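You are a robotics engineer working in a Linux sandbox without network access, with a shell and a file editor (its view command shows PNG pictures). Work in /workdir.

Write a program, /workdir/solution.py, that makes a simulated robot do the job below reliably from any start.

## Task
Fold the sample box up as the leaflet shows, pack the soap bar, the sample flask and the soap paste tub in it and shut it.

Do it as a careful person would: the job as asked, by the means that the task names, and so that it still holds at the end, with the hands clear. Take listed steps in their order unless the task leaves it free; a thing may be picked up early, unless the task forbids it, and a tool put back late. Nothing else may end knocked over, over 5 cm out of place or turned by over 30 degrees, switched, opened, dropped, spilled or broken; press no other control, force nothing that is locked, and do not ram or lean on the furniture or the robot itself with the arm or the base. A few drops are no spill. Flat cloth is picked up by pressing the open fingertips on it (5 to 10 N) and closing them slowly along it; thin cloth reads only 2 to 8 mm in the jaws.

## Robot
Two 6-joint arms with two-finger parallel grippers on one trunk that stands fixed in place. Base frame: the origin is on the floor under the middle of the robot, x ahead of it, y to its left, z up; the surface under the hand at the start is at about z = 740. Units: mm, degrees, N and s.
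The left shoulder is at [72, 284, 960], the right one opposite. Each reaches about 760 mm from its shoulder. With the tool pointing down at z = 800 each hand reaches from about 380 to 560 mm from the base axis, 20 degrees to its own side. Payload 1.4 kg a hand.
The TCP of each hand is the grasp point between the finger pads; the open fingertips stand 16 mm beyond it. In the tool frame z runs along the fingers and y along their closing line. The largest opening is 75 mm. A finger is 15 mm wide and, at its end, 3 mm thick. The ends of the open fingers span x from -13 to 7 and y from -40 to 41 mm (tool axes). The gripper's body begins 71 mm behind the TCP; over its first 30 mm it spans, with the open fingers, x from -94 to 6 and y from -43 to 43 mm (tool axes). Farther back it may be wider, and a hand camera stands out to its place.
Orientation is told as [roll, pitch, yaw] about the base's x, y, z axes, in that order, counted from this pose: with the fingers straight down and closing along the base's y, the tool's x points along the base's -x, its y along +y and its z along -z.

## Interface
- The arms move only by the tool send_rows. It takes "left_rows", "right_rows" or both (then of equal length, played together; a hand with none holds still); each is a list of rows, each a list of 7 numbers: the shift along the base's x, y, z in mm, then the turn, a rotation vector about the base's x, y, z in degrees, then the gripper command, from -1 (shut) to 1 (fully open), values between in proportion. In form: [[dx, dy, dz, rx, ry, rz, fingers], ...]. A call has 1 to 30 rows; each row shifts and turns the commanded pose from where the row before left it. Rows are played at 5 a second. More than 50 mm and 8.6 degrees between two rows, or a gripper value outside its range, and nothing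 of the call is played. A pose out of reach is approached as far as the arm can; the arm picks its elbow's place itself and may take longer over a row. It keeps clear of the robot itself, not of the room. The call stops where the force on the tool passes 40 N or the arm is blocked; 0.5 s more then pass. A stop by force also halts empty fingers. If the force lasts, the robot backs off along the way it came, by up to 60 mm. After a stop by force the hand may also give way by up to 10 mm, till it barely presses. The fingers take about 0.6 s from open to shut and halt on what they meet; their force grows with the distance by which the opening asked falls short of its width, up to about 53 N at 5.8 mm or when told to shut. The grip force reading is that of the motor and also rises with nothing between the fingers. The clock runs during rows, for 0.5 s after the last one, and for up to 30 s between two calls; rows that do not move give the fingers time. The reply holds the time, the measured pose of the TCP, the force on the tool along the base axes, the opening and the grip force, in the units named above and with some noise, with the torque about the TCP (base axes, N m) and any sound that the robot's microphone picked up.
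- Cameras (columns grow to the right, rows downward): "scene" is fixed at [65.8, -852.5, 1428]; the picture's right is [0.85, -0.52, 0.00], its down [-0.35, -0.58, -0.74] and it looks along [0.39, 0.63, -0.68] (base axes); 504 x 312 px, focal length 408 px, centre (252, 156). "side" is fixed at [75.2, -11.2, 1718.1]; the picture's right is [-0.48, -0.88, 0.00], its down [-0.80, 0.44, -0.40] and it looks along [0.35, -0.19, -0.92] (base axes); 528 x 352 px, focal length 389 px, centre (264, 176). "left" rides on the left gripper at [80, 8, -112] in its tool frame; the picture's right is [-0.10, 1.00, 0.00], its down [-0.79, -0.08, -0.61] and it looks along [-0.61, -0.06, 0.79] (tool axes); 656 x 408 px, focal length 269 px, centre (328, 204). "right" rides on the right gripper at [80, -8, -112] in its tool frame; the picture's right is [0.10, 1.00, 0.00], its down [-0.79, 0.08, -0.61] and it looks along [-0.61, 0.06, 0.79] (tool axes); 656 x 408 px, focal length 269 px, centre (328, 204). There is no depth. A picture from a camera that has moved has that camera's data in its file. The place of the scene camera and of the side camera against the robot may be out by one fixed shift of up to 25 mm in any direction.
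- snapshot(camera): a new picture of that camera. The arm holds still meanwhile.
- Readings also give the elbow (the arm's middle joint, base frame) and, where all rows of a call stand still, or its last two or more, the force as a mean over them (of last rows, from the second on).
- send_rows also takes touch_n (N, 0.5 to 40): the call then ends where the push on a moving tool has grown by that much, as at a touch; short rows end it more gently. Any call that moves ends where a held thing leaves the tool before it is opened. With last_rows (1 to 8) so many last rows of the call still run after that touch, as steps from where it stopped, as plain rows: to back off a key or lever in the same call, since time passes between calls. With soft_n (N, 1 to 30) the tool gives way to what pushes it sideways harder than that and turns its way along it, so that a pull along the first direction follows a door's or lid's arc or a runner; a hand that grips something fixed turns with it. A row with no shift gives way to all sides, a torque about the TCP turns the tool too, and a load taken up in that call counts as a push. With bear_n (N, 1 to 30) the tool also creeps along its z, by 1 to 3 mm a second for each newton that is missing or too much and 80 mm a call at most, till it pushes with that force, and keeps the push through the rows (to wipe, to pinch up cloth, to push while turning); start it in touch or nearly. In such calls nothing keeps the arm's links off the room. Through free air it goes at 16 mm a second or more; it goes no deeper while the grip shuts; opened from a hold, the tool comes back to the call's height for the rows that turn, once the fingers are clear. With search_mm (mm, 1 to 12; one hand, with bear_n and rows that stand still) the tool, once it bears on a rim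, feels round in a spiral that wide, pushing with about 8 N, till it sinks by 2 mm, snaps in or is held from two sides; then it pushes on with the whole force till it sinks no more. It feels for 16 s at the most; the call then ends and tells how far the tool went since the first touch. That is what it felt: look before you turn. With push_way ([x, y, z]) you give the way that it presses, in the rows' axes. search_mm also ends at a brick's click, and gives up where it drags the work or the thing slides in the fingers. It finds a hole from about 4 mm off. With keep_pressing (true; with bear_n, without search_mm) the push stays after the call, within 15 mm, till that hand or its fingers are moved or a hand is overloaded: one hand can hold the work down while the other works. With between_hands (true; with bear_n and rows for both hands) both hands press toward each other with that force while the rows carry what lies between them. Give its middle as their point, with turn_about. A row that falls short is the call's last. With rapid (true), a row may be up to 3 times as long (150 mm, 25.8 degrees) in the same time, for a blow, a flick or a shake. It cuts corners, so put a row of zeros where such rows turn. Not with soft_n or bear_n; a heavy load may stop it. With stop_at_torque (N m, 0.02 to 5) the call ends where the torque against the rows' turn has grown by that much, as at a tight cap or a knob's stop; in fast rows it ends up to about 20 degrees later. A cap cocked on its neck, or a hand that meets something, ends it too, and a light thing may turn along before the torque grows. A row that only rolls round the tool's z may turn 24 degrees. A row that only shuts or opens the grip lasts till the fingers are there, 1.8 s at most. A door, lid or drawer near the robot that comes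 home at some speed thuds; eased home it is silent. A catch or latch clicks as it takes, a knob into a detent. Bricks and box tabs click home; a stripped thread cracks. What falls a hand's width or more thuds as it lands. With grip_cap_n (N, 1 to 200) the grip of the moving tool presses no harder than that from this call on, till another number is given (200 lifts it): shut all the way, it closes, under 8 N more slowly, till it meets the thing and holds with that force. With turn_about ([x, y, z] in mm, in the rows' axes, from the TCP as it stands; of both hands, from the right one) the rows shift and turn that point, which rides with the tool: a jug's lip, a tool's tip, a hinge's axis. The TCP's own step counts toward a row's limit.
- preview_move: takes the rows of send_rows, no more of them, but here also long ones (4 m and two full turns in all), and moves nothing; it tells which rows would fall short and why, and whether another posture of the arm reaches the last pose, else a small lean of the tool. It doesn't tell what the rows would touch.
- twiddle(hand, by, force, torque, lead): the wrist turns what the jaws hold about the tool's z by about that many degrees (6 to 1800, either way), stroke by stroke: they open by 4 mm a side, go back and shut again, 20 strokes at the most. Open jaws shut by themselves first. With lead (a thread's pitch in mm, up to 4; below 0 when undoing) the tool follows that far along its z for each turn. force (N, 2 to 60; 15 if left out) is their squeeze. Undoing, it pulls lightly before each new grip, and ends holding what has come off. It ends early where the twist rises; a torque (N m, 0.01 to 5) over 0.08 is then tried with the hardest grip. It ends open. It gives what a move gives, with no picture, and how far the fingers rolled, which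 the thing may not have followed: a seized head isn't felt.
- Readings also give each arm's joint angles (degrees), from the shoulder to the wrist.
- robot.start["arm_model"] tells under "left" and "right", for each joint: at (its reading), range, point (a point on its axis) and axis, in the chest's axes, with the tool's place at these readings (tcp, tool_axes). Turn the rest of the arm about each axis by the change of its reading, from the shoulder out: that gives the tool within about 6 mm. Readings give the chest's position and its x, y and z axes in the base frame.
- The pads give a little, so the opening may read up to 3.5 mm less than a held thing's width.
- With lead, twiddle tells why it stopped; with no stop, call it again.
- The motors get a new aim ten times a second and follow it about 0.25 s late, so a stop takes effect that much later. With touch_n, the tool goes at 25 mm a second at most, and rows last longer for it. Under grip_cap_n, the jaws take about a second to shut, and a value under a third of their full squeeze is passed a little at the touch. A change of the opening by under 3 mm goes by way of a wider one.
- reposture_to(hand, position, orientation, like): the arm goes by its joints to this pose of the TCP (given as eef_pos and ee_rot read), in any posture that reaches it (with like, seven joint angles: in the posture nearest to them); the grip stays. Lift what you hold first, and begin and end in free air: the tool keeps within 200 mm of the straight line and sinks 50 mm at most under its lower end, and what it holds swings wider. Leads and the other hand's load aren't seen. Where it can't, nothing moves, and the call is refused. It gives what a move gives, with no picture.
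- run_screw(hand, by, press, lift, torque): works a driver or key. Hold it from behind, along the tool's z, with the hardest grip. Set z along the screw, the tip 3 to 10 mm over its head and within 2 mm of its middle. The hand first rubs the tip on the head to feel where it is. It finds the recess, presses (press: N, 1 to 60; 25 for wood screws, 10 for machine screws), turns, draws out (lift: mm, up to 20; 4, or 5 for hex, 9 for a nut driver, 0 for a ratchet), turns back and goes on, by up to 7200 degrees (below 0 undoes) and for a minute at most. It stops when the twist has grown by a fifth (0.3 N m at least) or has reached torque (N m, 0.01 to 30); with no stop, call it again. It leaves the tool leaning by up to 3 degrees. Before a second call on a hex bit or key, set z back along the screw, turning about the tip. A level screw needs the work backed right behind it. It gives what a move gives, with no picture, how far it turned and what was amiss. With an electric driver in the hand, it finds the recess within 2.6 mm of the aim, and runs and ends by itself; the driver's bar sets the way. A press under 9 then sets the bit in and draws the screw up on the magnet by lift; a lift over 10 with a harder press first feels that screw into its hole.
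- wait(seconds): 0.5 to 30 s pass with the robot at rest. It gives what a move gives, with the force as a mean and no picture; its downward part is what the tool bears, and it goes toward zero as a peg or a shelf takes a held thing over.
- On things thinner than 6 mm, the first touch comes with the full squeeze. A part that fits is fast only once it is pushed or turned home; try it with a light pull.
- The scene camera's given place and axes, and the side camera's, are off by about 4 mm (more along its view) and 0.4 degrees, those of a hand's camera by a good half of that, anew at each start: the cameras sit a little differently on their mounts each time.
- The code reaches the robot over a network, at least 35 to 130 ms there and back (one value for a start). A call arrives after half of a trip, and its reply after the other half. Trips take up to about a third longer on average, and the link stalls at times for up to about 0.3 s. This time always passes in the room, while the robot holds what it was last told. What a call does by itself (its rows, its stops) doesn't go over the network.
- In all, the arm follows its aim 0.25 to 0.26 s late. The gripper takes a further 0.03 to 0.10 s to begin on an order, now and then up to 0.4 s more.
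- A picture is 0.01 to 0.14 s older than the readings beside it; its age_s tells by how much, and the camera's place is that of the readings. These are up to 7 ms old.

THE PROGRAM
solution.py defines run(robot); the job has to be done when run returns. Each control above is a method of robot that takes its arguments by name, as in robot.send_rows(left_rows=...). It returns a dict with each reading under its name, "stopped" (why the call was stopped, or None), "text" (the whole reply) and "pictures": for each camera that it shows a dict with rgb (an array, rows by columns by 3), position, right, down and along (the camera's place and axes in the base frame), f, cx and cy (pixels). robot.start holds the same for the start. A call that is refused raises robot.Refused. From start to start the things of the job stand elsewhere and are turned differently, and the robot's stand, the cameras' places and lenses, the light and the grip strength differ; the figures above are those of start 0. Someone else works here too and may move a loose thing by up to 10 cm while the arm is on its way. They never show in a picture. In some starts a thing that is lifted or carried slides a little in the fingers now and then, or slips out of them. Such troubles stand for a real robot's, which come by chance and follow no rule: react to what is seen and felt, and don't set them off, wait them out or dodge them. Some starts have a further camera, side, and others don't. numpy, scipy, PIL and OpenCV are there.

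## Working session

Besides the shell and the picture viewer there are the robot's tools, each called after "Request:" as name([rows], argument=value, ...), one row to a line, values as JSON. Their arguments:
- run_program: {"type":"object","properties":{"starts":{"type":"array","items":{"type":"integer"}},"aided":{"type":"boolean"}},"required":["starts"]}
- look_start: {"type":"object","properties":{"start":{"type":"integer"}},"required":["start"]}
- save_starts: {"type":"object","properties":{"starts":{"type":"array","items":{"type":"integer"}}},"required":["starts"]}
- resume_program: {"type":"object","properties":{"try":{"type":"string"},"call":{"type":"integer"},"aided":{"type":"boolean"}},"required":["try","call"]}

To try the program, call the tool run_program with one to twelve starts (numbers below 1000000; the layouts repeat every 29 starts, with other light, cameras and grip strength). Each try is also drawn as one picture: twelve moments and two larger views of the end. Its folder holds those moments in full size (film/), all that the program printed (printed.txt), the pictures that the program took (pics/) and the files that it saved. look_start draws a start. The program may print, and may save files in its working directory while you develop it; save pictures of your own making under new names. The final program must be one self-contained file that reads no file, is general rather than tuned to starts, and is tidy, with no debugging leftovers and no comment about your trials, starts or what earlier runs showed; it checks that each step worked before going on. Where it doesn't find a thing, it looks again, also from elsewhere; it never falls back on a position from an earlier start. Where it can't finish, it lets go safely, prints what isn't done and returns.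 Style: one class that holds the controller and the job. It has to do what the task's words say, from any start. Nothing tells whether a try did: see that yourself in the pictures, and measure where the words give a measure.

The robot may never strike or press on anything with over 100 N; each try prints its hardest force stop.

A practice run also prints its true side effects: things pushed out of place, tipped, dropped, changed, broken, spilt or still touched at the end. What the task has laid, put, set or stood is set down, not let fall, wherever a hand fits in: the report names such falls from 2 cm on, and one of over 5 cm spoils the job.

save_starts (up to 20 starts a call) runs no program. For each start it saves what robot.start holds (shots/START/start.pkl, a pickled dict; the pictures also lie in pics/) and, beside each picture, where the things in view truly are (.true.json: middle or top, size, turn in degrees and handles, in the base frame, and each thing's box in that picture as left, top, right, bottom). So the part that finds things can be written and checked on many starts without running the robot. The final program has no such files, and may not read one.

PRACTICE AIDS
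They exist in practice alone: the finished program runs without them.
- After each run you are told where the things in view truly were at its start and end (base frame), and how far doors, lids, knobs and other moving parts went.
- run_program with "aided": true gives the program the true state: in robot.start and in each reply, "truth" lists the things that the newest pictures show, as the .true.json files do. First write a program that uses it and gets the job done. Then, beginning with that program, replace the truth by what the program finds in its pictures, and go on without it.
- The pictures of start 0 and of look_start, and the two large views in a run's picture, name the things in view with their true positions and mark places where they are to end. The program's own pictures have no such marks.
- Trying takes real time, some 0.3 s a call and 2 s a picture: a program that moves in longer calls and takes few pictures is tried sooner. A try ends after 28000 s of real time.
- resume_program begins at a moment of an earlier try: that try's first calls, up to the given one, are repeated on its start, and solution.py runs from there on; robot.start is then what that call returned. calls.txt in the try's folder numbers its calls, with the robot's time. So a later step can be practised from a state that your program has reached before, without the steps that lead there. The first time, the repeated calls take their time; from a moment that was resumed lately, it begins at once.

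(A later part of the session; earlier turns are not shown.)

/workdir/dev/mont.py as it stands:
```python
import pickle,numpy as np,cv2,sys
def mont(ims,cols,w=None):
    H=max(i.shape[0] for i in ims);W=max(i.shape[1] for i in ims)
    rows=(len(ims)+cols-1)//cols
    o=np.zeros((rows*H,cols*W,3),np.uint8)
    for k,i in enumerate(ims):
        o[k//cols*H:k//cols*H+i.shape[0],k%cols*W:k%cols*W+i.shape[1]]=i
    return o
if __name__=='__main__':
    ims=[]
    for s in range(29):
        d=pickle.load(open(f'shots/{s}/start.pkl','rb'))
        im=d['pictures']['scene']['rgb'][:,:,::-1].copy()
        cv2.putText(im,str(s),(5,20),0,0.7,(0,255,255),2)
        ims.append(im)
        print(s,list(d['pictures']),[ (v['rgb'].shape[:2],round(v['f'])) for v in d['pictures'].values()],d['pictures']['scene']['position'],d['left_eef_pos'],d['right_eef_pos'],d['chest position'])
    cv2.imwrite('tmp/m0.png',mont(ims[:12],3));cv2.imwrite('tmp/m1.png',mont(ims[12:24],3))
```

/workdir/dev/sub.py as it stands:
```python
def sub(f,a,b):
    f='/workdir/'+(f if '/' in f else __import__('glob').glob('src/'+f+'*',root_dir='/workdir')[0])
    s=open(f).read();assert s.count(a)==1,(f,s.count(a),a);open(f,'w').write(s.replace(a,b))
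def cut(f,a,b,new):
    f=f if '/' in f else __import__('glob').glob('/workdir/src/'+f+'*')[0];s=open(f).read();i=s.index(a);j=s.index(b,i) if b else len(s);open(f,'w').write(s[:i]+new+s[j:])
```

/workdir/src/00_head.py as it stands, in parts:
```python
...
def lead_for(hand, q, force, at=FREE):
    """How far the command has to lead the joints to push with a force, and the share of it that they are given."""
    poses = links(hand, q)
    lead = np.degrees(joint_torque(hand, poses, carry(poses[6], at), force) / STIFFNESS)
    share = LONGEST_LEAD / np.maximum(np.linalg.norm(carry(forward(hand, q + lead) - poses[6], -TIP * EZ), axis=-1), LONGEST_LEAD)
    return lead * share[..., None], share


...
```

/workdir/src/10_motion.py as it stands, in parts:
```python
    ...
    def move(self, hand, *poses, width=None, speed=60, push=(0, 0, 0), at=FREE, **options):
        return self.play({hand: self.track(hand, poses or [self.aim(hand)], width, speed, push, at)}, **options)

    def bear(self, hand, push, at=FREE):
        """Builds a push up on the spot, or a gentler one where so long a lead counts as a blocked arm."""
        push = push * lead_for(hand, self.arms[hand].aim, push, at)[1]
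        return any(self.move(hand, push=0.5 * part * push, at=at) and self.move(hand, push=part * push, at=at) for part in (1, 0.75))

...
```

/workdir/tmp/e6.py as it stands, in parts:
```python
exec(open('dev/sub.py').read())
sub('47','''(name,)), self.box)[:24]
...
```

```bash
cd /workdir && cat src/05_strokes.py src/30_plan.py src/40_fold.py
```

```text
def make_stroke(bases, base_costs, grips, keys, touches=(), alone=0, sweep=(FREE,)):
    """What a hand has to do: for one base and one grip, its fingertips pass base @ key @ grip for all keys.

    A key is a pose, an opening and a push in the base's axes; grips come with their costs, and may change from key to key.
    At the last keys, as many as alone says, the other hand is no longer in the way. The card passes the points of the sweep.
    """
    poses, widths, pushes = (np.array(part, float) for part in zip(*keys))
    return SimpleNamespace(bases=np.array(bases), base_costs=np.array(base_costs), grips=grips[0].reshape(len(grips[0]), -1, 4, 4),
                           grip_costs=grips[1], keys=poses, widths=widths, pushes=pushes, touches=touches, sweep=np.array(sweep),
                           shared=np.arange(len(keys)) < len(keys) - alone)


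def jaw_grips(pitches=range(-40, 41, 10)):
    """Hands that point down and close along y, pitched about that line."""
    pitch, flip = grid(pitches, (0, 180))
    return shift(0, 0, 5.5 * np.abs(np.sin(np.radians(pitch)))) @ turn(EY, pitch) @ turn(EZ, flip) @ DOWN, (pitch / 30) ** 2


def sample_grips(name, askew):
    """Jaws across a sample, from the middle of its underside; askew, also off its middle and off its axes."""
    length, width, _ = SAMPLES[name][0]
    oblong, offsets = length > width, np.linspace(-1, 1, 9) * (length / 2 - 3) * askew
    yaws = range(0, 180, 15) if not oblong else (-30, -15, 0, 15, 30) if askew else (0,)
    pitches = np.outer((-1, 1), (0, 10, 20, 30, 40, 45 * askew, 50))
    x, yaw, roll, pitch, flip = grid(np.unique(offsets), yaws, range(-10, 11, 10 - 5 * askew), np.unique(pitches), (0, 180))
    grips = turn(EZ, yaw * (1 - oblong)) @ shift(x, 0, 12 + 0.55 * np.abs(roll)) @ turn(EZ, yaw * oblong)
    grips = grips @ turn(EX, roll) @ turn(EY, pitch) @ turn(EZ, flip) @ DOWN @ shift(0, 0, 7)
    firm = np.linalg.norm(grips[:, :2, 3], axis=1) < length / 2 - (9 if oblong else 20)
    if name == "sample flask":
        on_cap = (np.abs(grips[:, 0, 3] - 42) < 1) & (np.abs(yaw) < 20)
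        firm = firm & (grips[:, 0, 3] < SHOULDER - 8 - 0.37 * np.abs(yaw)) | on_cap
    return grips[firm], ((pitch / 45) ** 2 + (roll / 9) ** 2 + (4.5 * x / length) ** 2 + (yaw / 20) ** 2 * oblong)[firm]


def sample_stroke(name, places, grips, touches=()):
    """Open jaws that come down round a sample at one of some places, which come with their costs."""
    keys = [(shift(0, 0, height), SAMPLES[name][0][1] + 12, FREE) for height in (35, 0)]
    return make_stroke(*places, grips, keys, (name, *touches))


def stick_grips(leans, yaws=range(0, 360, 45)):
    """Shut hands that point down or lean in any direction."""
    lean, way, yaw = grid(leans, range(0, 360, 30), yaws)
    keep = (lean > 0) | (way == 0)
    return (turn(EZ, way) @ turn(EY, lean) @ turn(EZ, yaw - way) @ DOWN)[keep], (lean[keep] / 40) ** 2


def tip_corner(pose, direction):
    """The corner of the shut fingertips that stands out farthest in a direction."""
    return pose[..., :3, 3] + (pose[..., :3, :3] * (np.clip(5 * (direction @ pose[..., :3, :3]), -1, 1) * (5.5, 3, 0))[..., None, :]).sum(-1)


def on_corner(grips):
    return shift(*-tip_corner(grips, -EZ).T) @ grips


def hold_stroke(places=(0, 35), force=HOLD):
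    """Pressing the shut fingertips on flat card, at one of some places along the box."""
    x, y = grid((-45, 0, 45), places)
    grips, costs = stick_grips((0, 20, 40, 55), range(0, 360, 60))
    return make_stroke(shift(x, y, CARD), (x / 100) ** 2, (on_corner(grips), costs), [(np.eye(4), 0, -force * EZ)])


def lift_pose(tilt, width, height=0):
    """Jaws across a panel, tilted about the fingertip that stands in its crease."""
    return shift(0, 0, height) @ turn(EX, tilt) @ shift(0, width / 2, 0)


def ajar_width(angle):
    """The opening at which upright jaws hold a panel at an angle."""
    return 2 + BITE / np.tan(np.radians(np.clip(angle, 15, 90)))


def pinch_pose(length, width):
    """Upright jaws that hold a panel between a pad on its edge and a fingertip on its face."""
    angle = np.arctan2(BITE, max(width - 2, 0))
    return shift(0, length * np.cos(angle) + (CARD - max(width, CARD)) / 2, max(1, length * np.sin(angle) - BITE))


def view_stroke(target, distances, width=75):
    """Holding the hand's camera on a point of the box."""
    grips, _ = stick_grips((0, 20, 40), range(0, 360, 30))
    distances = np.array(distances, float)
    grips = grips[:, None] @ shift(0.42 * distances - 80, 0, 128 - 0.91 * distances)
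    grips = grips.reshape(-1, 4, 4)
    costs = 5 * (1 + grips[:, 2, :3] @ (-0.42, 0, 0.91))
    high = grips[:, 2, 3] + target[2] - width / 2 * np.abs(grips[:, 2, 1]) > 45
    return make_stroke([shift(*target)], [0], (grips[high], costs[high]), [(np.eye(4), width, FREE)])


def furniture(table, margin):
    """The leaflet, two walls and the things on the next table, as blocks."""
    board = table @ shift(-96, 0, 0) @ turn(EY, 36)
    blocks = [(board, (0, -212, 0), (20, 212, 330)), (board, (0, -170, 0), (200, 170, 330)), (table, (100, -999, -700), (999, 999, 999)),
              (table, (-999, 535, -700), (999, 999, 999)), (table, (-380, -999, -700), (999, -565, 170))]
    return [(pose, np.subtract(low, margin), np.add(high, margin)) for pose, low, high in blocks]


    # ---- planning

    def crease(self, name):
        """A crease's frame in the box, as the panels now stand."""
        return folded(self.angles)[PANELS[name][0]] @ flat_crease(name)

    def edge(self, name):
        """The middle of a panel's far edge, in the box."""
        return carry(self.crease(name) @ turn(EX, self.angles[name]), PANELS[name][4] * EY)

    def loose_blocks(self, box, but=(), over=12):
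        """The raised panels and the samples, as blocks."""
        poses, blocks = folded(self.angles), []
        for name, (_, _, _, half, width) in PANELS.items():
            pose = poses[name] @ flat_crease(name)
            if name not in but and max(pose[2, 3], carry(pose, width * EY)[2]) > over:
                blocks.append((box @ pose, (-half, 0, -CARD / 2), (half, width, CARD / 2)))
        for name, pose in self.items.items():
            if name not in but:
                blocks.append(sample_block(name, box @ inverse(self.box) @ pose if self.is_inside(name) else pose))
        return blocks

    def room_left(self, balls, blocks):
        """Room between an arm and the robot's body, the furniture and some more blocks."""
        return np.minimum(clearance(balls, BODY + self.room + blocks), (balls[0][..., 2] - balls[1]).min(-1) - TABLE)

    def ways_for(self, hand, stroke, box):
        """The ways in which a hand can do a stroke, the best first."""
        poses = box @ stroke.bases[:, None, None] @ stroke.keys @ stroke.grips
        q = self.joints(hand, poses)
        free = leeway(q).min(-1) * (np.abs(np.diff(q, axis=-2)).max((-1, -2), initial=0) < 110)
        base, grip = np.nonzero(free > 2)
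        if not len(base):
            return []
        q, poses = q[base, grip], poses[base, grip]
        pushing = np.any(stroke.pushes, 1)
        lead, share = lead_for(hand, q[:, pushing], carry(box @ stroke.bases[base] * (1, 1, 1, 0), stroke.pushes[pushing]))
        every = np.concatenate([q, q[:, pushing] + lead], 1)
        free = np.minimum(free[base, grip], leeway(every).min(-1) + 3)
        centres, radii = arm_balls(hand, every, np.r_[stroke.widths, stroke.widths[pushing]])
        inside = (inverse(self.table) @ poses)[..., 0, 3] - MAT[:, 0].min() - stroke.widths / 2 - 6
        blocks = self.loose_blocks(box, stroke.touches)
        room = np.min([self.room_left((centres[:, :len(pushing)], radii), blocks).min(-1),
                       clearance((centres, radii), BODY).min(-1) + 4,
                       clearance(tip_balls(poses, stroke.widths), self.room + self.loose_blocks(box, (*PANELS, *stroke.touches))).min(-1) * 2 + 8,
                       inside.min(-1, where=stroke.pushes[:, 2] < -9, initial=99)], 0)
        cost = (stroke.base_costs[base] + stroke.grip_costs[grip] + 4 * (1 - share).sum(-1)
                + tightness(free - 2, 13) + tightness(room - 1, 19)
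                + sum(1.5 * (np.abs(q - miss)[..., :5].max(-1).min(-1) < 20) for miss in self.arms[hand].misses)
                + 0.35 * np.sin(self.variant * np.array([2.4 * base + SIGN[hand], 1.7 * grip])).sum(0))
        shared = np.r_[stroke.shared, stroke.shared[pushing]]
        large = centres[:, shared][:, :, radii > 7].reshape(len(q), -1, 3).astype(np.float32)
        sizes = np.tile(radii[radii > 7], shared.sum()).astype(np.float32)
        return [SimpleNamespace(hand=hand, base=stroke.bases[base[i]], grip=stroke.grips[grip[i], 0], cost=cost[i], q=q[i],
                                keys=stroke.keys @ stroke.grips[grip[i]] @ inverse(stroke.grips[grip[i], 0]), balls=(large[i], sizes))
                for i in np.argsort(cost) if cost[i] < 99]

    def plan(self, stroke, box, second=None, under=99):
        """The best way to do a stroke; with a second stroke, the other hand's way to do that is its hold."""
        if clearance((carry(box, stroke.sweep), 0), BODY + self.room) < 4:
            return None
        best = None
        for hand in HANDS:
            ways = [way for way in self.ways_for(hand, stroke, box) if way.cost < under]
            if ways and not second:
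                best, under = ways[0], ways[0].cost
            holds = self.ways_for(OTHER[hand], second, box) if ways and second else []
            for way in ways[:4] + ways[4:40:4]:
                for first in range(0, len(holds), 30):
                    some = holds[first:first + 30]
                    if way.cost + some[0].cost >= under:
                        break
                    apart = ball_distance((np.array([hold.balls[0] for hold in some]), some[0].balls[1]), way.balls)
                    costs = way.cost + np.array([hold.cost for hold in some]) + tightness(apart - 22, 40)
                    if costs.min() < under:
                        under = costs.min()
                        best = SimpleNamespace(**{**vars(way), "cost": under, "hold": some[costs.argmin()]})
        return best

    def card_points(self, names=PANELS, changes=()):
        """Points along the edges of panels, in the box, as they now stand or with some angles changed."""
        poses = folded(self.angles | dict(changes))
        x, y = grid((-1, -0.5, 0, 0.5, 1), (0.4, 1))
        return np.concatenate([carry(poses[name] @ flat_crease(name), np.c_[x, y, 0 * x] * (*PANELS[name][3:], 0)) for name in names])

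    def box_routes(self):
        """Routes along which the box can be slid, the shortest first; a sample in the way makes a route longer."""
        x, y, yaw = grid(range(-375, -170, 20), range(-330, 250, 30), range(-180, 180, 10))
        boxes = self.table @ shift(x, y, 0) @ turn(EZ, yaw)
        blocks = [BODY[1], (np.eye(4), (-60, -460, TABLE + 57), (180, 460, 1100))] + self.room
        support = carry(inverse(self.table) @ boxes, [(0, 0, 0), (0, 70, 0)])[..., 0] - MAT[:, 0].min() > (70, 34)
        boxes = np.array([self.box, *boxes[(clearance((carry(boxes, self.card_points()), 0), blocks) > 4) & support.all(-1)]])
        samples = self.loose_blocks(self.box, (*PANELS, *filter(self.is_inside, self.items)))
        tolls = sum((clearance((carry(boxes, self.card_points()), 0), [block]) < 8 for block in samples), np.full(len(boxes), 0.5))
        tree = cKDTree(np.c_[carry(boxes, 70 * EY), 180 * boxes[:, :2, 0]])
        lengths, before = dijkstra(tree.sparse_distance_matrix(tree, 62).multiply(tolls).tocsr(), indices=0, return_predecessors=True)
        routes = {0: []}
        for i in np.argsort(lengths, kind="stable")[1:np.isfinite(lengths).sum()]:
            routes[i] = routes[before[i]] + [boxes[i]]
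            yield routes[i]

    def travel(self, hand, goal, width=None):
        """Takes an arm to joint angles on a way round all that is known to be there."""
        arm, other = self.arms[hand], self.arms[OTHER[hand]]
        width = arm.width if width is None else width
        blocks = self.loose_blocks(self.box) if self.box is not None else []
        others = arm_balls(OTHER[hand], other.aim, other.width)

        def room(q):
            """The room to each thing that is there."""
            tip, opening = forward(hand, q), max(width, arm.width, self.reading[hand + "_width"])
            (centres, radii), (ends, sizes) = arm_balls(hand, q, opening), tip_balls(tip, opening)
            centres = carry(arm.stand, np.concatenate([centres, ends, carry(tip, arm.load)], -2))
            balls = centres, np.r_[radii, sizes + 4, np.full(len(arm.load), 22)]
            return np.stack([ball_distance(balls, others) - 10, (centres[..., 2] - balls[1]).min(-1) - TABLE,
                             *(clearance(balls, [block]) for block in BODY + self.room + blocks)], -1)

        def length(starts, ends):
            q = np.linspace(*np.broadcast_arrays(starts, ends), 20)
            spare = np.min([room(end) - 3 + np.abs(q - end).max(-1, keepdims=True) / 3 for end in (arm.aim, goal)], 0)
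            lack = np.maximum(np.minimum(spare, 22) - room(q), 0).max((0, -1))
            return np.linalg.norm((q[-1] - q[0]) * (1, 1, 1, 0.6, 0.6, 0.4), axis=-1) + 100 * lack

        stops = [goal]
        if length(arm.aim, goal) > np.linalg.norm(goal - arm.aim) + 1:
            part, up, back = grid((0, 0.3, 0.7, 1), (40, 100, 170, 240), (0, 0.5))
            between = arm.aim + np.outer(part, goal - arm.aim)
            above = shift(0, 0, up) @ forward(hand, between + np.outer(back, (0, 1, 1, 1, 1, 0)) * (REST - between))
            beside = [shift(*(55 * COMPASS[::6] + 90 * EZ).T) @ forward(hand, end) for end in (arm.aim, goal)]
            nodes = joints_for(hand, np.concatenate([above, *beside]))
            nodes = np.clip(nodes, JOINT_RANGE[:, 0] + (5, 5, 35, 5, 5, 5), JOINT_RANGE[:, 1] - 5)
            first, last = length(arm.aim, nodes), length(nodes, goal)
            a, b = np.array(grid(np.argsort(first)[:12], np.argsort(last)[:12]), int)
            best = np.argmin(first[a] + length(nodes[a], nodes[b]) + last[b])
            stops = [nodes[a[best]], nodes[b[best]], goal]
        return self.swing(hand, stops, width)

    # ---- folding

    def place_of(self, way, key):
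        return self.box @ way.base @ key @ way.grip

    def go(self, way, *keys, push=FREE, **options):
        """Moves along keys of a stroke."""
        return self.move(way.hand, *(self.place_of(way, key) for key in keys), push=(self.box @ way.base)[:3, :3] @ push, **options)

    def follow(self, way, keys, **options):
        """Plays keys of a stroke, one a row."""
        rows = [(self.joints(way.hand, self.place_of(way, key)), width, np.r_[(self.box @ way.base)[:3, :3] @ push, FREE])
                for key, width, push in keys]
        return self.play({way.hand: rows}, **options)

    def reached(self, way):
        """The key of a stroke at which the hand truly is."""
        return inverse(self.box @ way.base) @ self.tip(way.hand) @ inverse(way.grip)

    def come_to(self, way, key, width):
        goal = self.joints(way.hand, self.place_of(way, key))
        if not self.travel(way.hand, goal, width):
            self.arms[way.hand].misses.append(goal)
            raise InterruptedError("the arm was stopped on its way")

    def approach(self, way, key, width):
        """Comes to a stroke's first key and takes a last look at the box from there."""
        self.come_to(way, key, width)
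        self.check_box(way)

    def check_box(self, way):
        """Sets the box's place right by a hand's camera; it must still be near where it was."""
        state, found, against = refine_box([self.look(way.hand)], self.box_state(), np.r_[4, 4, 2, np.full(len(PANELS), 1.5)])
        box = on_table(*state[:3])
        if against > 0.4 * found + 40 or np.linalg.norm(gap(self.box @ way.base, box @ way.base)) > 15:
            raise InterruptedError("the box is not where it was")
        self.put_box(box)

    def press(self, way, key, force, at=FREE):
        """Sets the fingertips down gently at a key and presses there."""
        self.go(way, shift(0, 0, 6) @ key, speed=30)
        self.settle(way.hand, 3.5, 2)
        self.go(way, key, push=-3 * EZ, speed=5)
        if not self.bear(way.hand, -force * EZ, at):
            self.arms[way.hand].misses.append(self.arms[way.hand].aim)
            raise InterruptedError("the arm could not press there")

    def hold_down(self, hold, force=HOLD):
        self.approach(hold, shift(0, 0, 25), 0)
        self.press(hold, np.eye(4), force)

    def along(self, name):
        """Bases along the part of a crease where its panel has the full width, with their costs."""
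        places = np.linspace(-1, 1, 5) * (24 if "wing" in name or name in FRONT else 50)
        return shift(0, 15 * ("wing" in name), 0) @ self.crease(name) @ shift(places, 0, 0), (places / 100) ** 2

    def lift_stroke(self, name, tilt, least=0):
        length = PANELS[name][4]
        keys = [(lift_pose(-3, length, 25), length + 18, FREE), (lift_pose(-3, length), length + 18, -PRESS * EZ),
                (lift_pose(45, length - 4), length + 4, -PRESS * EZ)]
        keys += [(turn(EX, part) @ pinch_pose(length, least), least, -4 * EZ) for part in (0, tilt)]
        return make_stroke(*self.along(name), jaw_grips(range(-30, 31, 10)), keys, FRONT[:3] if name in FRONT else (name,))

    def lift(self, name, way):
        """Grips a flat panel between its edge and its crease and tilts it up."""
        length, outward = PANELS[name][4], np.sign(way.grip[1, 1]) * EY
        way = SimpleNamespace(**vars(way) | {"base": way.base @ shift(0, (0, 2.5, -1.5)[self.variant % 3], 0)})

        def held():
            return self.reading[way.hand + "_gripper_force"] > 8 and self.reading[way.hand + "_width"] > length - 16

        self.approach(way, lift_pose(-3, length, 25), length + 18)
        self.press(way, lift_pose(-3, length, 1), 10, at=-16 * outward)
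        self.grip(way.hand, length + 4, grip_cap_n=200)
        sink = np.clip(self.reached(way)[2, 3] - 2, -8, 0)
        self.go(way, lift_pose(-2, length, sink + 1), push=-PRESS * EZ, at=-12 * outward)
        self.grip(way.hand, length - 22, grip_cap_n=(19, 16, 22, 16)[self.variant % 4])
        width = self.reading[way.hand + "_width"]
        if held():
            self.go(way, *(lift_pose(part, width, sink - 1) for part in np.linspace(0, 45, 4)), push=-PRESS * EZ, at=-width / 2 * outward, speed=30)
            self.note(self.robot.wait(seconds=12))
        lifted, width = held(), self.reading[way.hand + "_width"]
        self.grip(way.hand, width + 7, grip_cap_n=200)
        if not lifted:
            raise InterruptedError("the card slipped out of the fingers")
        self.go(way, *(lift_pose(part, width + 7, 1) for part in (30, 15, 0)), push=-6 * EZ, at=-width / 2 * outward, speed=30)
        self.angles[name] = 23

    def straddle(self, name, way):
        """Lowers the jaws over a panel that stands ajar."""
        width = ajar_width(self.angles[name])
        key = pinch_pose(PANELS[name][4], width)
        self.approach(way, shift(0, 0, 35) @ key, width + 22)
        self.go(way, key, speed=30)

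    def pinch_up(self, name, way, angle):
        """Shuts the jaws on a panel that stands ajar, which sets it upright, and bends it on to an angle."""
        length = PANELS[name][4]
        widths = np.linspace(min(length - 8, ajar_width(self.angles[name]) + 6), 0, 15)
        keys = [(pinch_pose(length, width), 0, -5 * EZ) for width in widths]
        self.grip(way.hand, 0, grip_cap_n=18)
        self.follow(way, keys, grip_cap_n=35)
        self.check_card(way.hand)
        tilted = turn(EX, np.linspace(0, angle - 90, 5)) @ keys[-1][0]
        self.go(way, *tilted, push=-6 * EZ, speed=30)
        self.note(self.robot.wait(seconds=15))
        self.angles[name] = rest_angle(angle)
        self.go(way, *tilted[::-1], push=-4 * EZ, speed=40)
        self.grip(way.hand, 30, grip_cap_n=200)
        self.go(way, shift(0, 0, 35) @ tilted[0])

    def check_card(self, hand):
        if not 1 < self.reading[hand + "_width"] < 9:
            raise InterruptedError("the card is not between the fingers")

    def flatten(self, name, way, angle):
        """Presses a standing panel over to an angle with the back of the leaning fingers."""
        def key(part):
            edge = carry(turn(EX, part), (0, PANELS[name][4], -CARD / 2))
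            tip = edge - carry(turn(EX, max(part, 142)), 11 * EY)
            return shift(*tip) @ turn(EX, 42) @ shift(0, 3, 0), 0, -np.interp(part, (80, 95), (3, 8)) * EZ

        self.approach(way, shift(0, 6, 25) @ key(80)[0], 0)
        self.go(way, key(80)[0], speed=25)
        self.follow(way, [key(part) for part in range(80, 126, 2)])
        for part in range(126, 176, 2):
            self.follow(way, [key(part)])
            tip = self.reached(way)[:3, 3]
            if np.degrees(np.arctan2(tip[2] + 1.5, tip[1])) > angle:
                break
        self.note(self.robot.wait(seconds=10))
        self.angles[name] = rest_angle(angle)
        self.go(way, *(key(back)[0] for back in (part, 140, 120)), shift(0, 6, 25) @ key(100)[0], speed=40)

    @staticmethod
    def ear_pose(name, angle, height=0):
        """Jaws astride an ear at an angle, from the foot of its crease."""
        return turn(EZ, np.prod(np.sign(PANELS[name][1])) * angle) @ shift(37, 0, 31 + height)

    def ear_stroke(self, name, start, end):
        """Jaws that turn an ear, held so that the fingers' broad end is not wedged between ear and side."""
        across, along = np.sign(PANELS[name][1])
        base = shift(91.5 * across, 78.2 * along, CARD / 2) @ turn(EY, 3 * across) @ turn(EZ, 90 * along)
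        keys = [(self.ear_pose(name, start, 40), 36, FREE)] + [(self.ear_pose(name, a), 30, FREE) for a in np.linspace(start, end, 5)]
        grips, costs = jaw_grips()
        wedged = (grips[:, 0, 0] > 0) & (grips[:, 0, 2] > (0.05 if end > 125 else 0.4 if end > 85 else 1))
        return make_stroke([base], [0], (grips[~wedged], costs[~wedged]), keys, (name, PANELS[name][0]))

    def twist_ear(self, name, way, start, end):
        """Pinches an ear and turns it about its crease."""
        self.approach(way, self.ear_pose(name, start, 40), 36)
        self.go(way, self.ear_pose(name, start), speed=40)
        self.settle(way.hand, 2.5)
        self.grip(way.hand, 0, grip_cap_n=45)
        self.check_card(way.hand)
        back = max(start, 0.6 * end)
        self.follow(way, [(self.ear_pose(name, angle), 0, -4 * EZ) for angle in np.linspace(start, end, int(end - start) // 4)])
        self.note(self.robot.wait(seconds=10))
        self.angles[name] = rest_angle(end)
        self.follow(way, [(self.ear_pose(name, angle), 0, -4 * EZ) for angle in np.linspace(end, back, 12)])
        self.go(way)
        self.grip(way.hand, 30, grip_cap_n=200)
        self.go(way, self.ear_pose(name, back, 40))

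    def pinch_grips(self, name, places, depth=20):
        """Jaws astride a raised panel."""
        grips, costs = jaw_grips()
        edge = self.crease(name) @ turn(EX, self.angles[name] - 90) @ shift(places, 0, PANELS[name][4] - depth)
        return (edge[:, None] @ grips).reshape(-1, 4, 4), np.tile(costs, len(places))

    def carry_way(self, box, route):
        """The best way to slide the box along a route by one of its sides."""
        keys, ways = [(shift(0, 0, 30), 30, FREE)] + [(inverse(box) @ pose, 30, FREE) for pose in (box, *route)], []
        for name in SIDES:
            grips, costs = self.pinch_grips(name, (-45, 0, 45))
            clear = clearance(hand_balls(box @ grips, 30), self.room + self.loose_blocks(box, (name,))) > 6
            if self.angles[name] > 40 and clear.any():
                moving = *PANELS, *filter(self.is_inside, self.items)
                ways.append(self.plan(make_stroke([np.eye(4)], [0], (grips[clear], costs[clear]), keys, moving), box))
        return min(filter(None, ways), key=lambda way: way.cost, default=None)

    def slide_box(self, route):
        """Slides the box along a route, in several goes where one grip cannot take it all the way."""
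        while route:
            legs = (route[:count] for count in range(len(route), 0, -1))
            way, leg = next(((way, leg) for leg in legs if (way := self.carry_way(self.box, leg))), (None, None))
            if not way:
                return
            keys, route = inverse(self.box) @ np.array(leg), route[len(leg):]
            self.approach(way, shift(0, 0, 30), 30)
            self.go(way, np.eye(4), speed=40)
            self.grip(way.hand, 0, grip_cap_n=30)
            self.check_card(way.hand)
            if not self.go(way, *shift(0, 0, 1.5) @ keys, speed=50):
                self.put_box(self.box @ self.reached(way))
                raise InterruptedError("the box did not come along")
            self.settle(way.hand, 3)
            self.grip(way.hand, 30, grip_cap_n=200)
            self.go(way, shift(0, 0, 35) @ keys[-1])
            self.put_box(self.box @ keys[-1])
            self.withdraw()
            self.observe()

    def put_box(self, pose):
        """Notes a new pose of the box, and so of the samples in it."""
        box = on_table(*pose[:2, 3], heading(pose))
        self.items.update({name: box @ inverse(self.box) @ self.items[name] for name in self.items if self.is_inside(name)})
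        self.box = box
```

```bash
cd /workdir && cat > tmp/e.py <<'EOF'
exec(open('dev/sub.py').read())
sub('10','''        """Builds a push up on the spot, or a gentler one where so long a lead counts as a blocked arm."""
        push = push * lead_for(hand, self.arms[hand].aim, push, at)[1]
        return any(self.move(hand, push=0.5 * part * push, at=at) and self.move(hand, push=part * push, at=at) for part in (1, 0.75))''','''        """Builds a push up on the spot by short steps, or a gentler one where so long a lead counts as a blocked arm."""
        push = push * lead_for(hand, self.arms[hand].aim, push, at)[1]
        return any(all(self.move(hand, push=part * most * push, at=at) for part in (0.45, 0.65, 0.78, 0.9, 1)) for most in (1, 0.75))''')
EOF
python3 tmp/e.py; cat dev/flow.py; cat dev/fs; cat dev/lib.py; cat dev/devtail.py; cat dev/all.py
```

```text
# offline planning of the whole flow: python3 dev/flow.py k k k
import os;os.environ["OMP_NUM_THREADS"]=os.environ["OPENBLAS_NUM_THREADS"]="1"
exec(open('/workdir/dev/lib.py').read())
from multiprocessing import Pool
class Fake(BoxPacker):
    def play(s,tracks,**k):
        names=[sys._getframe(i).f_code.co_name for i in (1,2,3,4)]
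        for h,t in tracks.items():
            m=min(leeway(q) for q,*_ in t)
            if m<0: s.out.append('LEE%d(%s)'%(m,[f for f in names if f not in('go','move','follow','grip')][0]))
            a=s.arms[h];a.aim,a.width,a.push=t[-1]
            if 'lift' in names: s.reading[h+'_gripper_force']=19;s.reading[h+'_width']=a.width+18 if names[0]=='grip' else s.reading[h+'_width']
            else: s.reading[h+'_width']=a.width+(9 if 'roll_front' in names else 40 if len(a.load) or k.get('grip_cap_n')==40 else 0)
        return True
    def true_joints(s,h): return s.arms[h].aim
    def note(s,r): pass
    def look(s,c): pass
    def survey(s): pass
    def observe(s,*a): pass
    def check_box(s,w): pass
    def find_sample(s,n): pass
    def track_sample(s,*v): return True
    def check_card(s,h): pass
    def check_sample(s,*a): pass
    def prepare(s,*a,**k):
        w=super().prepare(*a,**k);s.out.append('%s%.1f'%(w.hand[0],w.cost));return w
    def transfer(s,n,w): s.out.append('%s%.1f'%(w.hand[0],w.cost));super().transfer(n,w)
    def slide_box(s,t):
        s.out.append('>(%d,%d,%d)'%tuple(gap(np.eye(4),inverse(s.table)@t[-1])[[0,1,5]].round()));super().slide_box(t)
    def attempt(s,words,method,arguments):
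        s.out.append('| '+(SH.get(method.args[0],method.args[0][-3:]) if hasattr(method,'args') else method.__name__))
        try: method()
        except InterruptedError as e: s.out.append('FAIL '+str(e));raise
        s.withdraw()
def f(k):
    c=offline(k);c.__class__=Fake;c.out=[];c.clicks=2;c.robot.wait=lambda **k:0;t=time.time()
    try: c.work()
    except InterruptedError: pickle.dump((c.box,c.angles,c.items),open(f'/workdir/tmp/fail{k}.pkl','wb'))
    return '%d (%d) %.0fs '%(k,TB[k][2],time.time()-t)+' '.join(c.out)
if __name__=='__main__':
  with Pool(2) as p:
    for l in p.imap(f,[int(a) for a in sys.argv[1:]] or range(29)): print(l,flush=True)
#!/bin/bash
cd /workdir; timeout 570 python3 dev/flow.py "$@" 2>&1| grep -v "^The box" > tmp/flow.txt; awk '{n=gsub(/>\(/,">("); s=$0; if (s ~ /FAIL|LEE|Not |Error/) print "\n",$1,$2,$3,n,substr(s,length(s)-130); else printf "%s ok(%d %s) ", $1,n,$3}' tmp/flow.txt
import sys,pickle,glob,time,os;sys.path.insert(0,'/workdir/dev')
exec(compile(''.join(open(f).read() for f in sorted(glob.glob('/workdir/src/[0-8]*.py'))),'src','exec'))
open('/workdir/src','r') if 0 else None
from mont import mont
np.set_printoptions(precision=1, suppress=True, linewidth=200)
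TR=pickle.load(open('/workdir/dev/true.pkl','rb'))
def startviews(k):
    st=pickle.load(open(f'/workdir/shots/{k}/start.pkl','rb'))
    return st,{n:dict(v,image=v['rgb'].astype(np.float32),pose=frame(np.c_[v["right"],v["down"],v["along"]],v["position"])) for n,v in st['pictures'].items()}
exec(open('/workdir/dev/devtail.py').read())
TB=pickle.load(open('/workdir/dev/tables.pkl','rb'))
def offline(k):
    st=pickle.load(open(f'/workdir/shots/{k}/start.pkl','rb'))
    c=BoxPacker(SimpleNamespace(start=st));c.T=dict(TR[k][3]);c.T.pop('box folding leaflet',0);trueroom(c);setroom(c,TB[k]);c.box=on_table(*TR[k][:3])
    for a in c.arms.values(): a.aim=REST
    return c
def loadstate(d,m):
    c=BoxPacker.__new__(BoxPacker);c.__dict__.update(pickle.load(open(f'/workdir/runs/{d}/state_{m}.pkl','rb')));return c
_W={}
def loadview(f):
    d=os.path.dirname(f)
    if d not in _W: _W[d]=pickle.load(open(max(glob.glob(d+'/state_*.pkl'),key=os.path.getmtime),'rb'))
    v=pickle.load(open(f,'rb'));cam=f[:-4].split('_')[-1];v['cam']=cam;v['state']=_W[d]
    v['image']=v['rgb'].astype(np.float32)*(170/np.maximum(_W[d]['whites'].get(cam,np.array([170,170,170],np.float32)),60));return v

import pickle, time, os, sys
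DRY=globals().get('DRY');MODE='log'
np.set_printoptions(precision=1, suppress=True, linewidth=200)
SH={'inner wall':'iw','wall top':'wt','front wall':'fw','back wall':'bw','lid':'lid','lid flap':'flap','left side':'Ls','right side':'Rs','left front ear':'Lfe','right front ear':'Rfe','left back ear':'Lbe','right back ear':'Rbe','left lid wing':'Lw','right lid wing':'Rw'}
class Link:
    def __init__(s, robot, owner): s.r=robot; s.o=owner; s.start=robot.start; s.Refused=robot.Refused
    def __getattr__(s, name):
        def call(**k):
            try: r=getattr(s.r,name)(**k)
            except s.Refused as e: s.o.p('!! refused',name,str(e)[:150]);raise
            s.o.calls+=1
            if 'truth' in r:
                s.o.seen=r['truth']
                for t in r['truth']: s.o.T[t['name'].replace('sample box ','')]=t
            if r.get('stopped') or 'out of reach' in r['text']: s.o.p(s.o.calls,'stop',(r['stopped'] or '')[8:200],*[l[:150] for l in r['text'].split('\n') if 'reach' in l],*['w%.1f g%.0f'%(r[h+'_width'],r[h+'_gripper_force']) for h in HANDS],s.o.truth())
            return r
        return call
class Dev(BoxPacker):
    def __init__(s, robot, state=None):
        s.calls=0; s.T={}; s.seen=robot.start.get('truth',[])
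        for t in s.seen: s.T[t['name'].replace('sample box ','')]=t
        if state: s.__dict__.update(pickle.loads(state)); s.robot=Link(robot,s)
        else: super().__init__(Link(robot,s))
        s.log=open('log.txt','w')
        for a in s.arms.values(): a.__dict__.setdefault('load',np.zeros((0,3)));a.push=np.r_[a.push,0,0][:6]
    def p(s,*a): print(*a,file=s.log,flush=True)
    def mark(s,name):
        pickle.dump({k:v for k,v in s.__dict__.items() if k not in('robot','log','fit')},open(f'state_{name}.pkl','wb'))
        s.p('MARK',name,'call',s.calls)
    def truth(s):
        o=[]
        for t in s.seen:
            n=t['name'].replace('sample box ','')
            if n in SH and (abs(t['now'])>0.5 or (SH[n]+'=')[:3] in getattr(s,'told',{})): o.append('%s=%.0f'%(SH[n],t['now']+1e-3))
            if n in SAMPLES or 'leaflet' in n: o.append('%s(%d %d %d y%d t%d)'%(n[-3:],*t['centre'],t['yaw'],t['tilt']))
            if t['name']=='sample box': o.append('box(%d %d %d y%d t%d)'%(*t['centre'],t['yaw'],t['tilt']))
        new=[x for x in sorted(o) if s.__dict__.setdefault('told',{}).get(x[:3])!=x];s.told.update({x[:3]:x for x in new})
        return ' '.join(new)
    def true_place(s):
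        b=s.T['sample box'];return np.array([*b['centre'][:2],b['yaw']])
    def play(s,tracks,**k):
        for h,t in tracks.items():
            m=min(leeway(q) for q,*_ in t)
            if m<2: s.p('!! leeway',h,round(m),min((q for q,*_ in t),key=leeway))
            assert m>-25
        q0={h:s.read_joints(h) for h in tracks}
        try: return super().play(tracks,**k)
        finally:
            with open('moves.pk','ab') as f:
                for h in tracks: a=s.arms[h];pickle.dump((h,sys._getframe(1).f_code.co_name,q0[h],s.read_joints(h),joints_for(h,a.sent@shift(0,0,TIP)),a.way,a.push,a.aim-s.true_joints(h),len(tracks[h])),f)
            r=s.reading;B=inverse(s.box) if s.box is not None else np.eye(4)
            extra=[l for l in r['text'].split('\n') if not l.startswith(('left_','right_','chest','clock','left joints','right joints')) and 'mean' not in l and 'stops so far' not in l]
            s.p(s.calls,r['clock'],*['%s aim%s e%s F%s w%.1f g%.0f'%(h[0].upper(),(B@s.aim(h))[:3,3].round().astype(int),gap(B@s.aim(h),B@s.tip(h))[:3],(B[:3,:3]@r[h+'_ft_force']).round().astype(int),r[h+'_width'],r[h+'_gripper_force']) for h in tracks],*extra,s.truth())
    def look(s,camera):
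        v=super().look(camera)
        pickle.dump(dict({k:x for k,x in v.items() if k not in('image','mat','hidden','covered','plain','edges')},angles=s.angles,T=s.T,seen=s.seen,box=s.box,arms=s.arms,reading={k:x for k,x in s.reading.items() if k!='pictures'}),open('v%03d_%s.pkl'%(s.calls,camera),'wb'))
        v['file']='v%03d_%s.pkl'%(s.calls,camera);s.p(s.calls,'look',camera,s.truth())
        return v
    def find_mount(s,*a):
        if not DRY: super().find_mount(*a)
    def fit_blank(s,view,guess,reach):
        if DRY: return guess,0,0
        t=time.process_time();o=super().fit_blank(view,guess,reach);s.p('  fit_blank seen',o[2],gap(guess,o[0]),'%.1fs'%(time.process_time()-t));return o
    def calibrate(s):
        super().calibrate();s.p('  calib',s.box_state()[:3],*[s.arms[h].error[:6] for h in HANDS])
    def survey(s):
        super().survey()
        for x in s.sightings: del x.view
        s.scene_pose=1
        if s.T: s.off=s.box@inverse(on_table(*s.true_place()))
        s.p('  survey',s.scene_shift,gap(np.eye(4),s.table),list(s.items))
    def compare(s,tag,guard):
        if not s.T or not hasattr(s,'off'): return s.p('  vis',tag,s.box_state().round().astype(int),*[s.lying(n)[:3,3].round() for n in s.items])
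        B=s.off@on_table(*s.true_place());e=gap(np.eye(4),inverse(B)@s.box)[[0,1,5]]
        t={n:s.T[n]['now'] if n in s.T and not(s.locked and n in FRONT+SIDES) else s.angles[n] for n in PANELS};d={n:s.angles[n]-t[n] for n in PANELS}
        d['inner wall']+=d.pop('wall top')+d['front wall'];d['lid']+=d['back wall']
        it={n:(s.items[n][:3,3]-carry(s.off,s.T[n]['centre'])) for n in s.items if n in s.T}
        bad=guard and (np.abs(e).max()>9 or max(map(abs,d.values()))>13)
        s.p('!! vision' if bad else '  vis',tag,e,*['%s=%.0f(%.0f)'%(SH[n],s.angles[n],t[n]) for n in d if guard and abs(d[n])>3],*['%s%s'%(n[-3:],x.round()) for n,x in it.items() if guard and np.abs(x).max()>8])
        if bad and MODE=='guard': s.put_box(B);s.angles.update(t)
    def observe(s,*a):
        t=time.process_time();super().observe(*a);s.compare('obs %.0fs'%(time.process_time()-t),1)
    def check_box(s,w):
        try: super().check_box(w)
        finally: s.compare('chk',0)
    def track_box(s,views,m):
        pickle.dump(([v['file'] for v in views],s.box_state(),m,s.locked),open('tracks.pk','ab'))
        q=super().track_box(views,m);s.p('  sure %.2f'%q,len(views));return q
    def track_sample(s,name,view):
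        P,q=s.sight_sample(name,view);s.p('  sample',name,'%.2f'%q,P[:3,3]-carry(getattr(s,'off',np.eye(4)),s.T[name]['centre']) if name in s.T else '')
        return super().track_sample(name,view)
    def check_sample(s,name,view):
        P,q=s.sight_sample(name,view);t=carry(getattr(s,'off',np.eye(4)),s.T[name]['centre']) if name in s.T else 0;b=s.items[name]
        try: super().check_sample(name,view)
        finally: s.p('  chks',name,'%.2f'%q,*(x[:3,3]-t for x in (b,P,s.items[name])))
    def transfer(s,n,w): show(s,w);super().transfer(n,w)
    def prepare(s,*a,**k):
        t=time.process_time();w=super().prepare(*a,**k);show(s,w);return w
    def slide_box(s,t):
        s.p('=to',gap(np.eye(4),inverse(s.table)@t[-1])[[0,1,5]].round());super().slide_box(t)
    def check_card(s,h):
        if not DRY: super().check_card(h)
    def attempt(s,words,method,arguments):
        s.n=getattr(s,'n',0)+1;s.p('== STEP',s.n,words);t=time.process_time()
        def m(*a):
            try: method(*a)
            except InterruptedError as e: s.p('!! failed',e);raise
        super().attempt(words,m,arguments);s.mark(str(s.n));s.p('cpu %.0f'%(time.process_time()-t))
        s.tr=getattr(s,'tr',[])+[words]
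        if s.n>=globals().get('LAST',99) or s.tr.count(words)>=globals().get('MAXTRY',4)+('ear' in words) or time.time()>BUILT+globals().get('MINUTES',60)*60: raise SystemExit
def retruth(c):
    if not hasattr(c,'off'): c.off=c.box@inverse(on_table(*c.true_place()))
    c.box=c.off@on_table(*c.true_place())

def trueroom(c):
    for n in ('soap bar','sample flask','soap paste tub'):
        if n in c.T:
            t=c.T[n];c.items[n]=getattr(c,'off',np.eye(4))@shift(*t['centre'])@turn(EZ,t['yaw'])
def show(c,w):
    for x in (w,getattr(w,'hold',None)):
        if x: R=(x.base@x.grip);c.p('  way',x.hand,'cost %.2f'%x.cost,'base',x.base[:3,3],'z',R[:3,2],'x',R[:3,0])
def setroom(c,tb):
    P=c.table=on_table(*tb)
    c.room=furniture(P,10)
def trueangles(c):
    for n in PANELS:
        if n in c.T: c.angles[n]=c.T[n]['now']
def run(robot):
    if time.time()>BUILT+900 and not STATE: return print('late')
    c=Dev(robot,STATE)
    if STATE: c.survey=lambda:None
    t=time.time()
    try: c.work()
    except SystemExit: pass
    finally: c.p('END began %.0f real %.0f cpu %.0f'%(t-BUILT,time.time()-t,time.process_time()))
```

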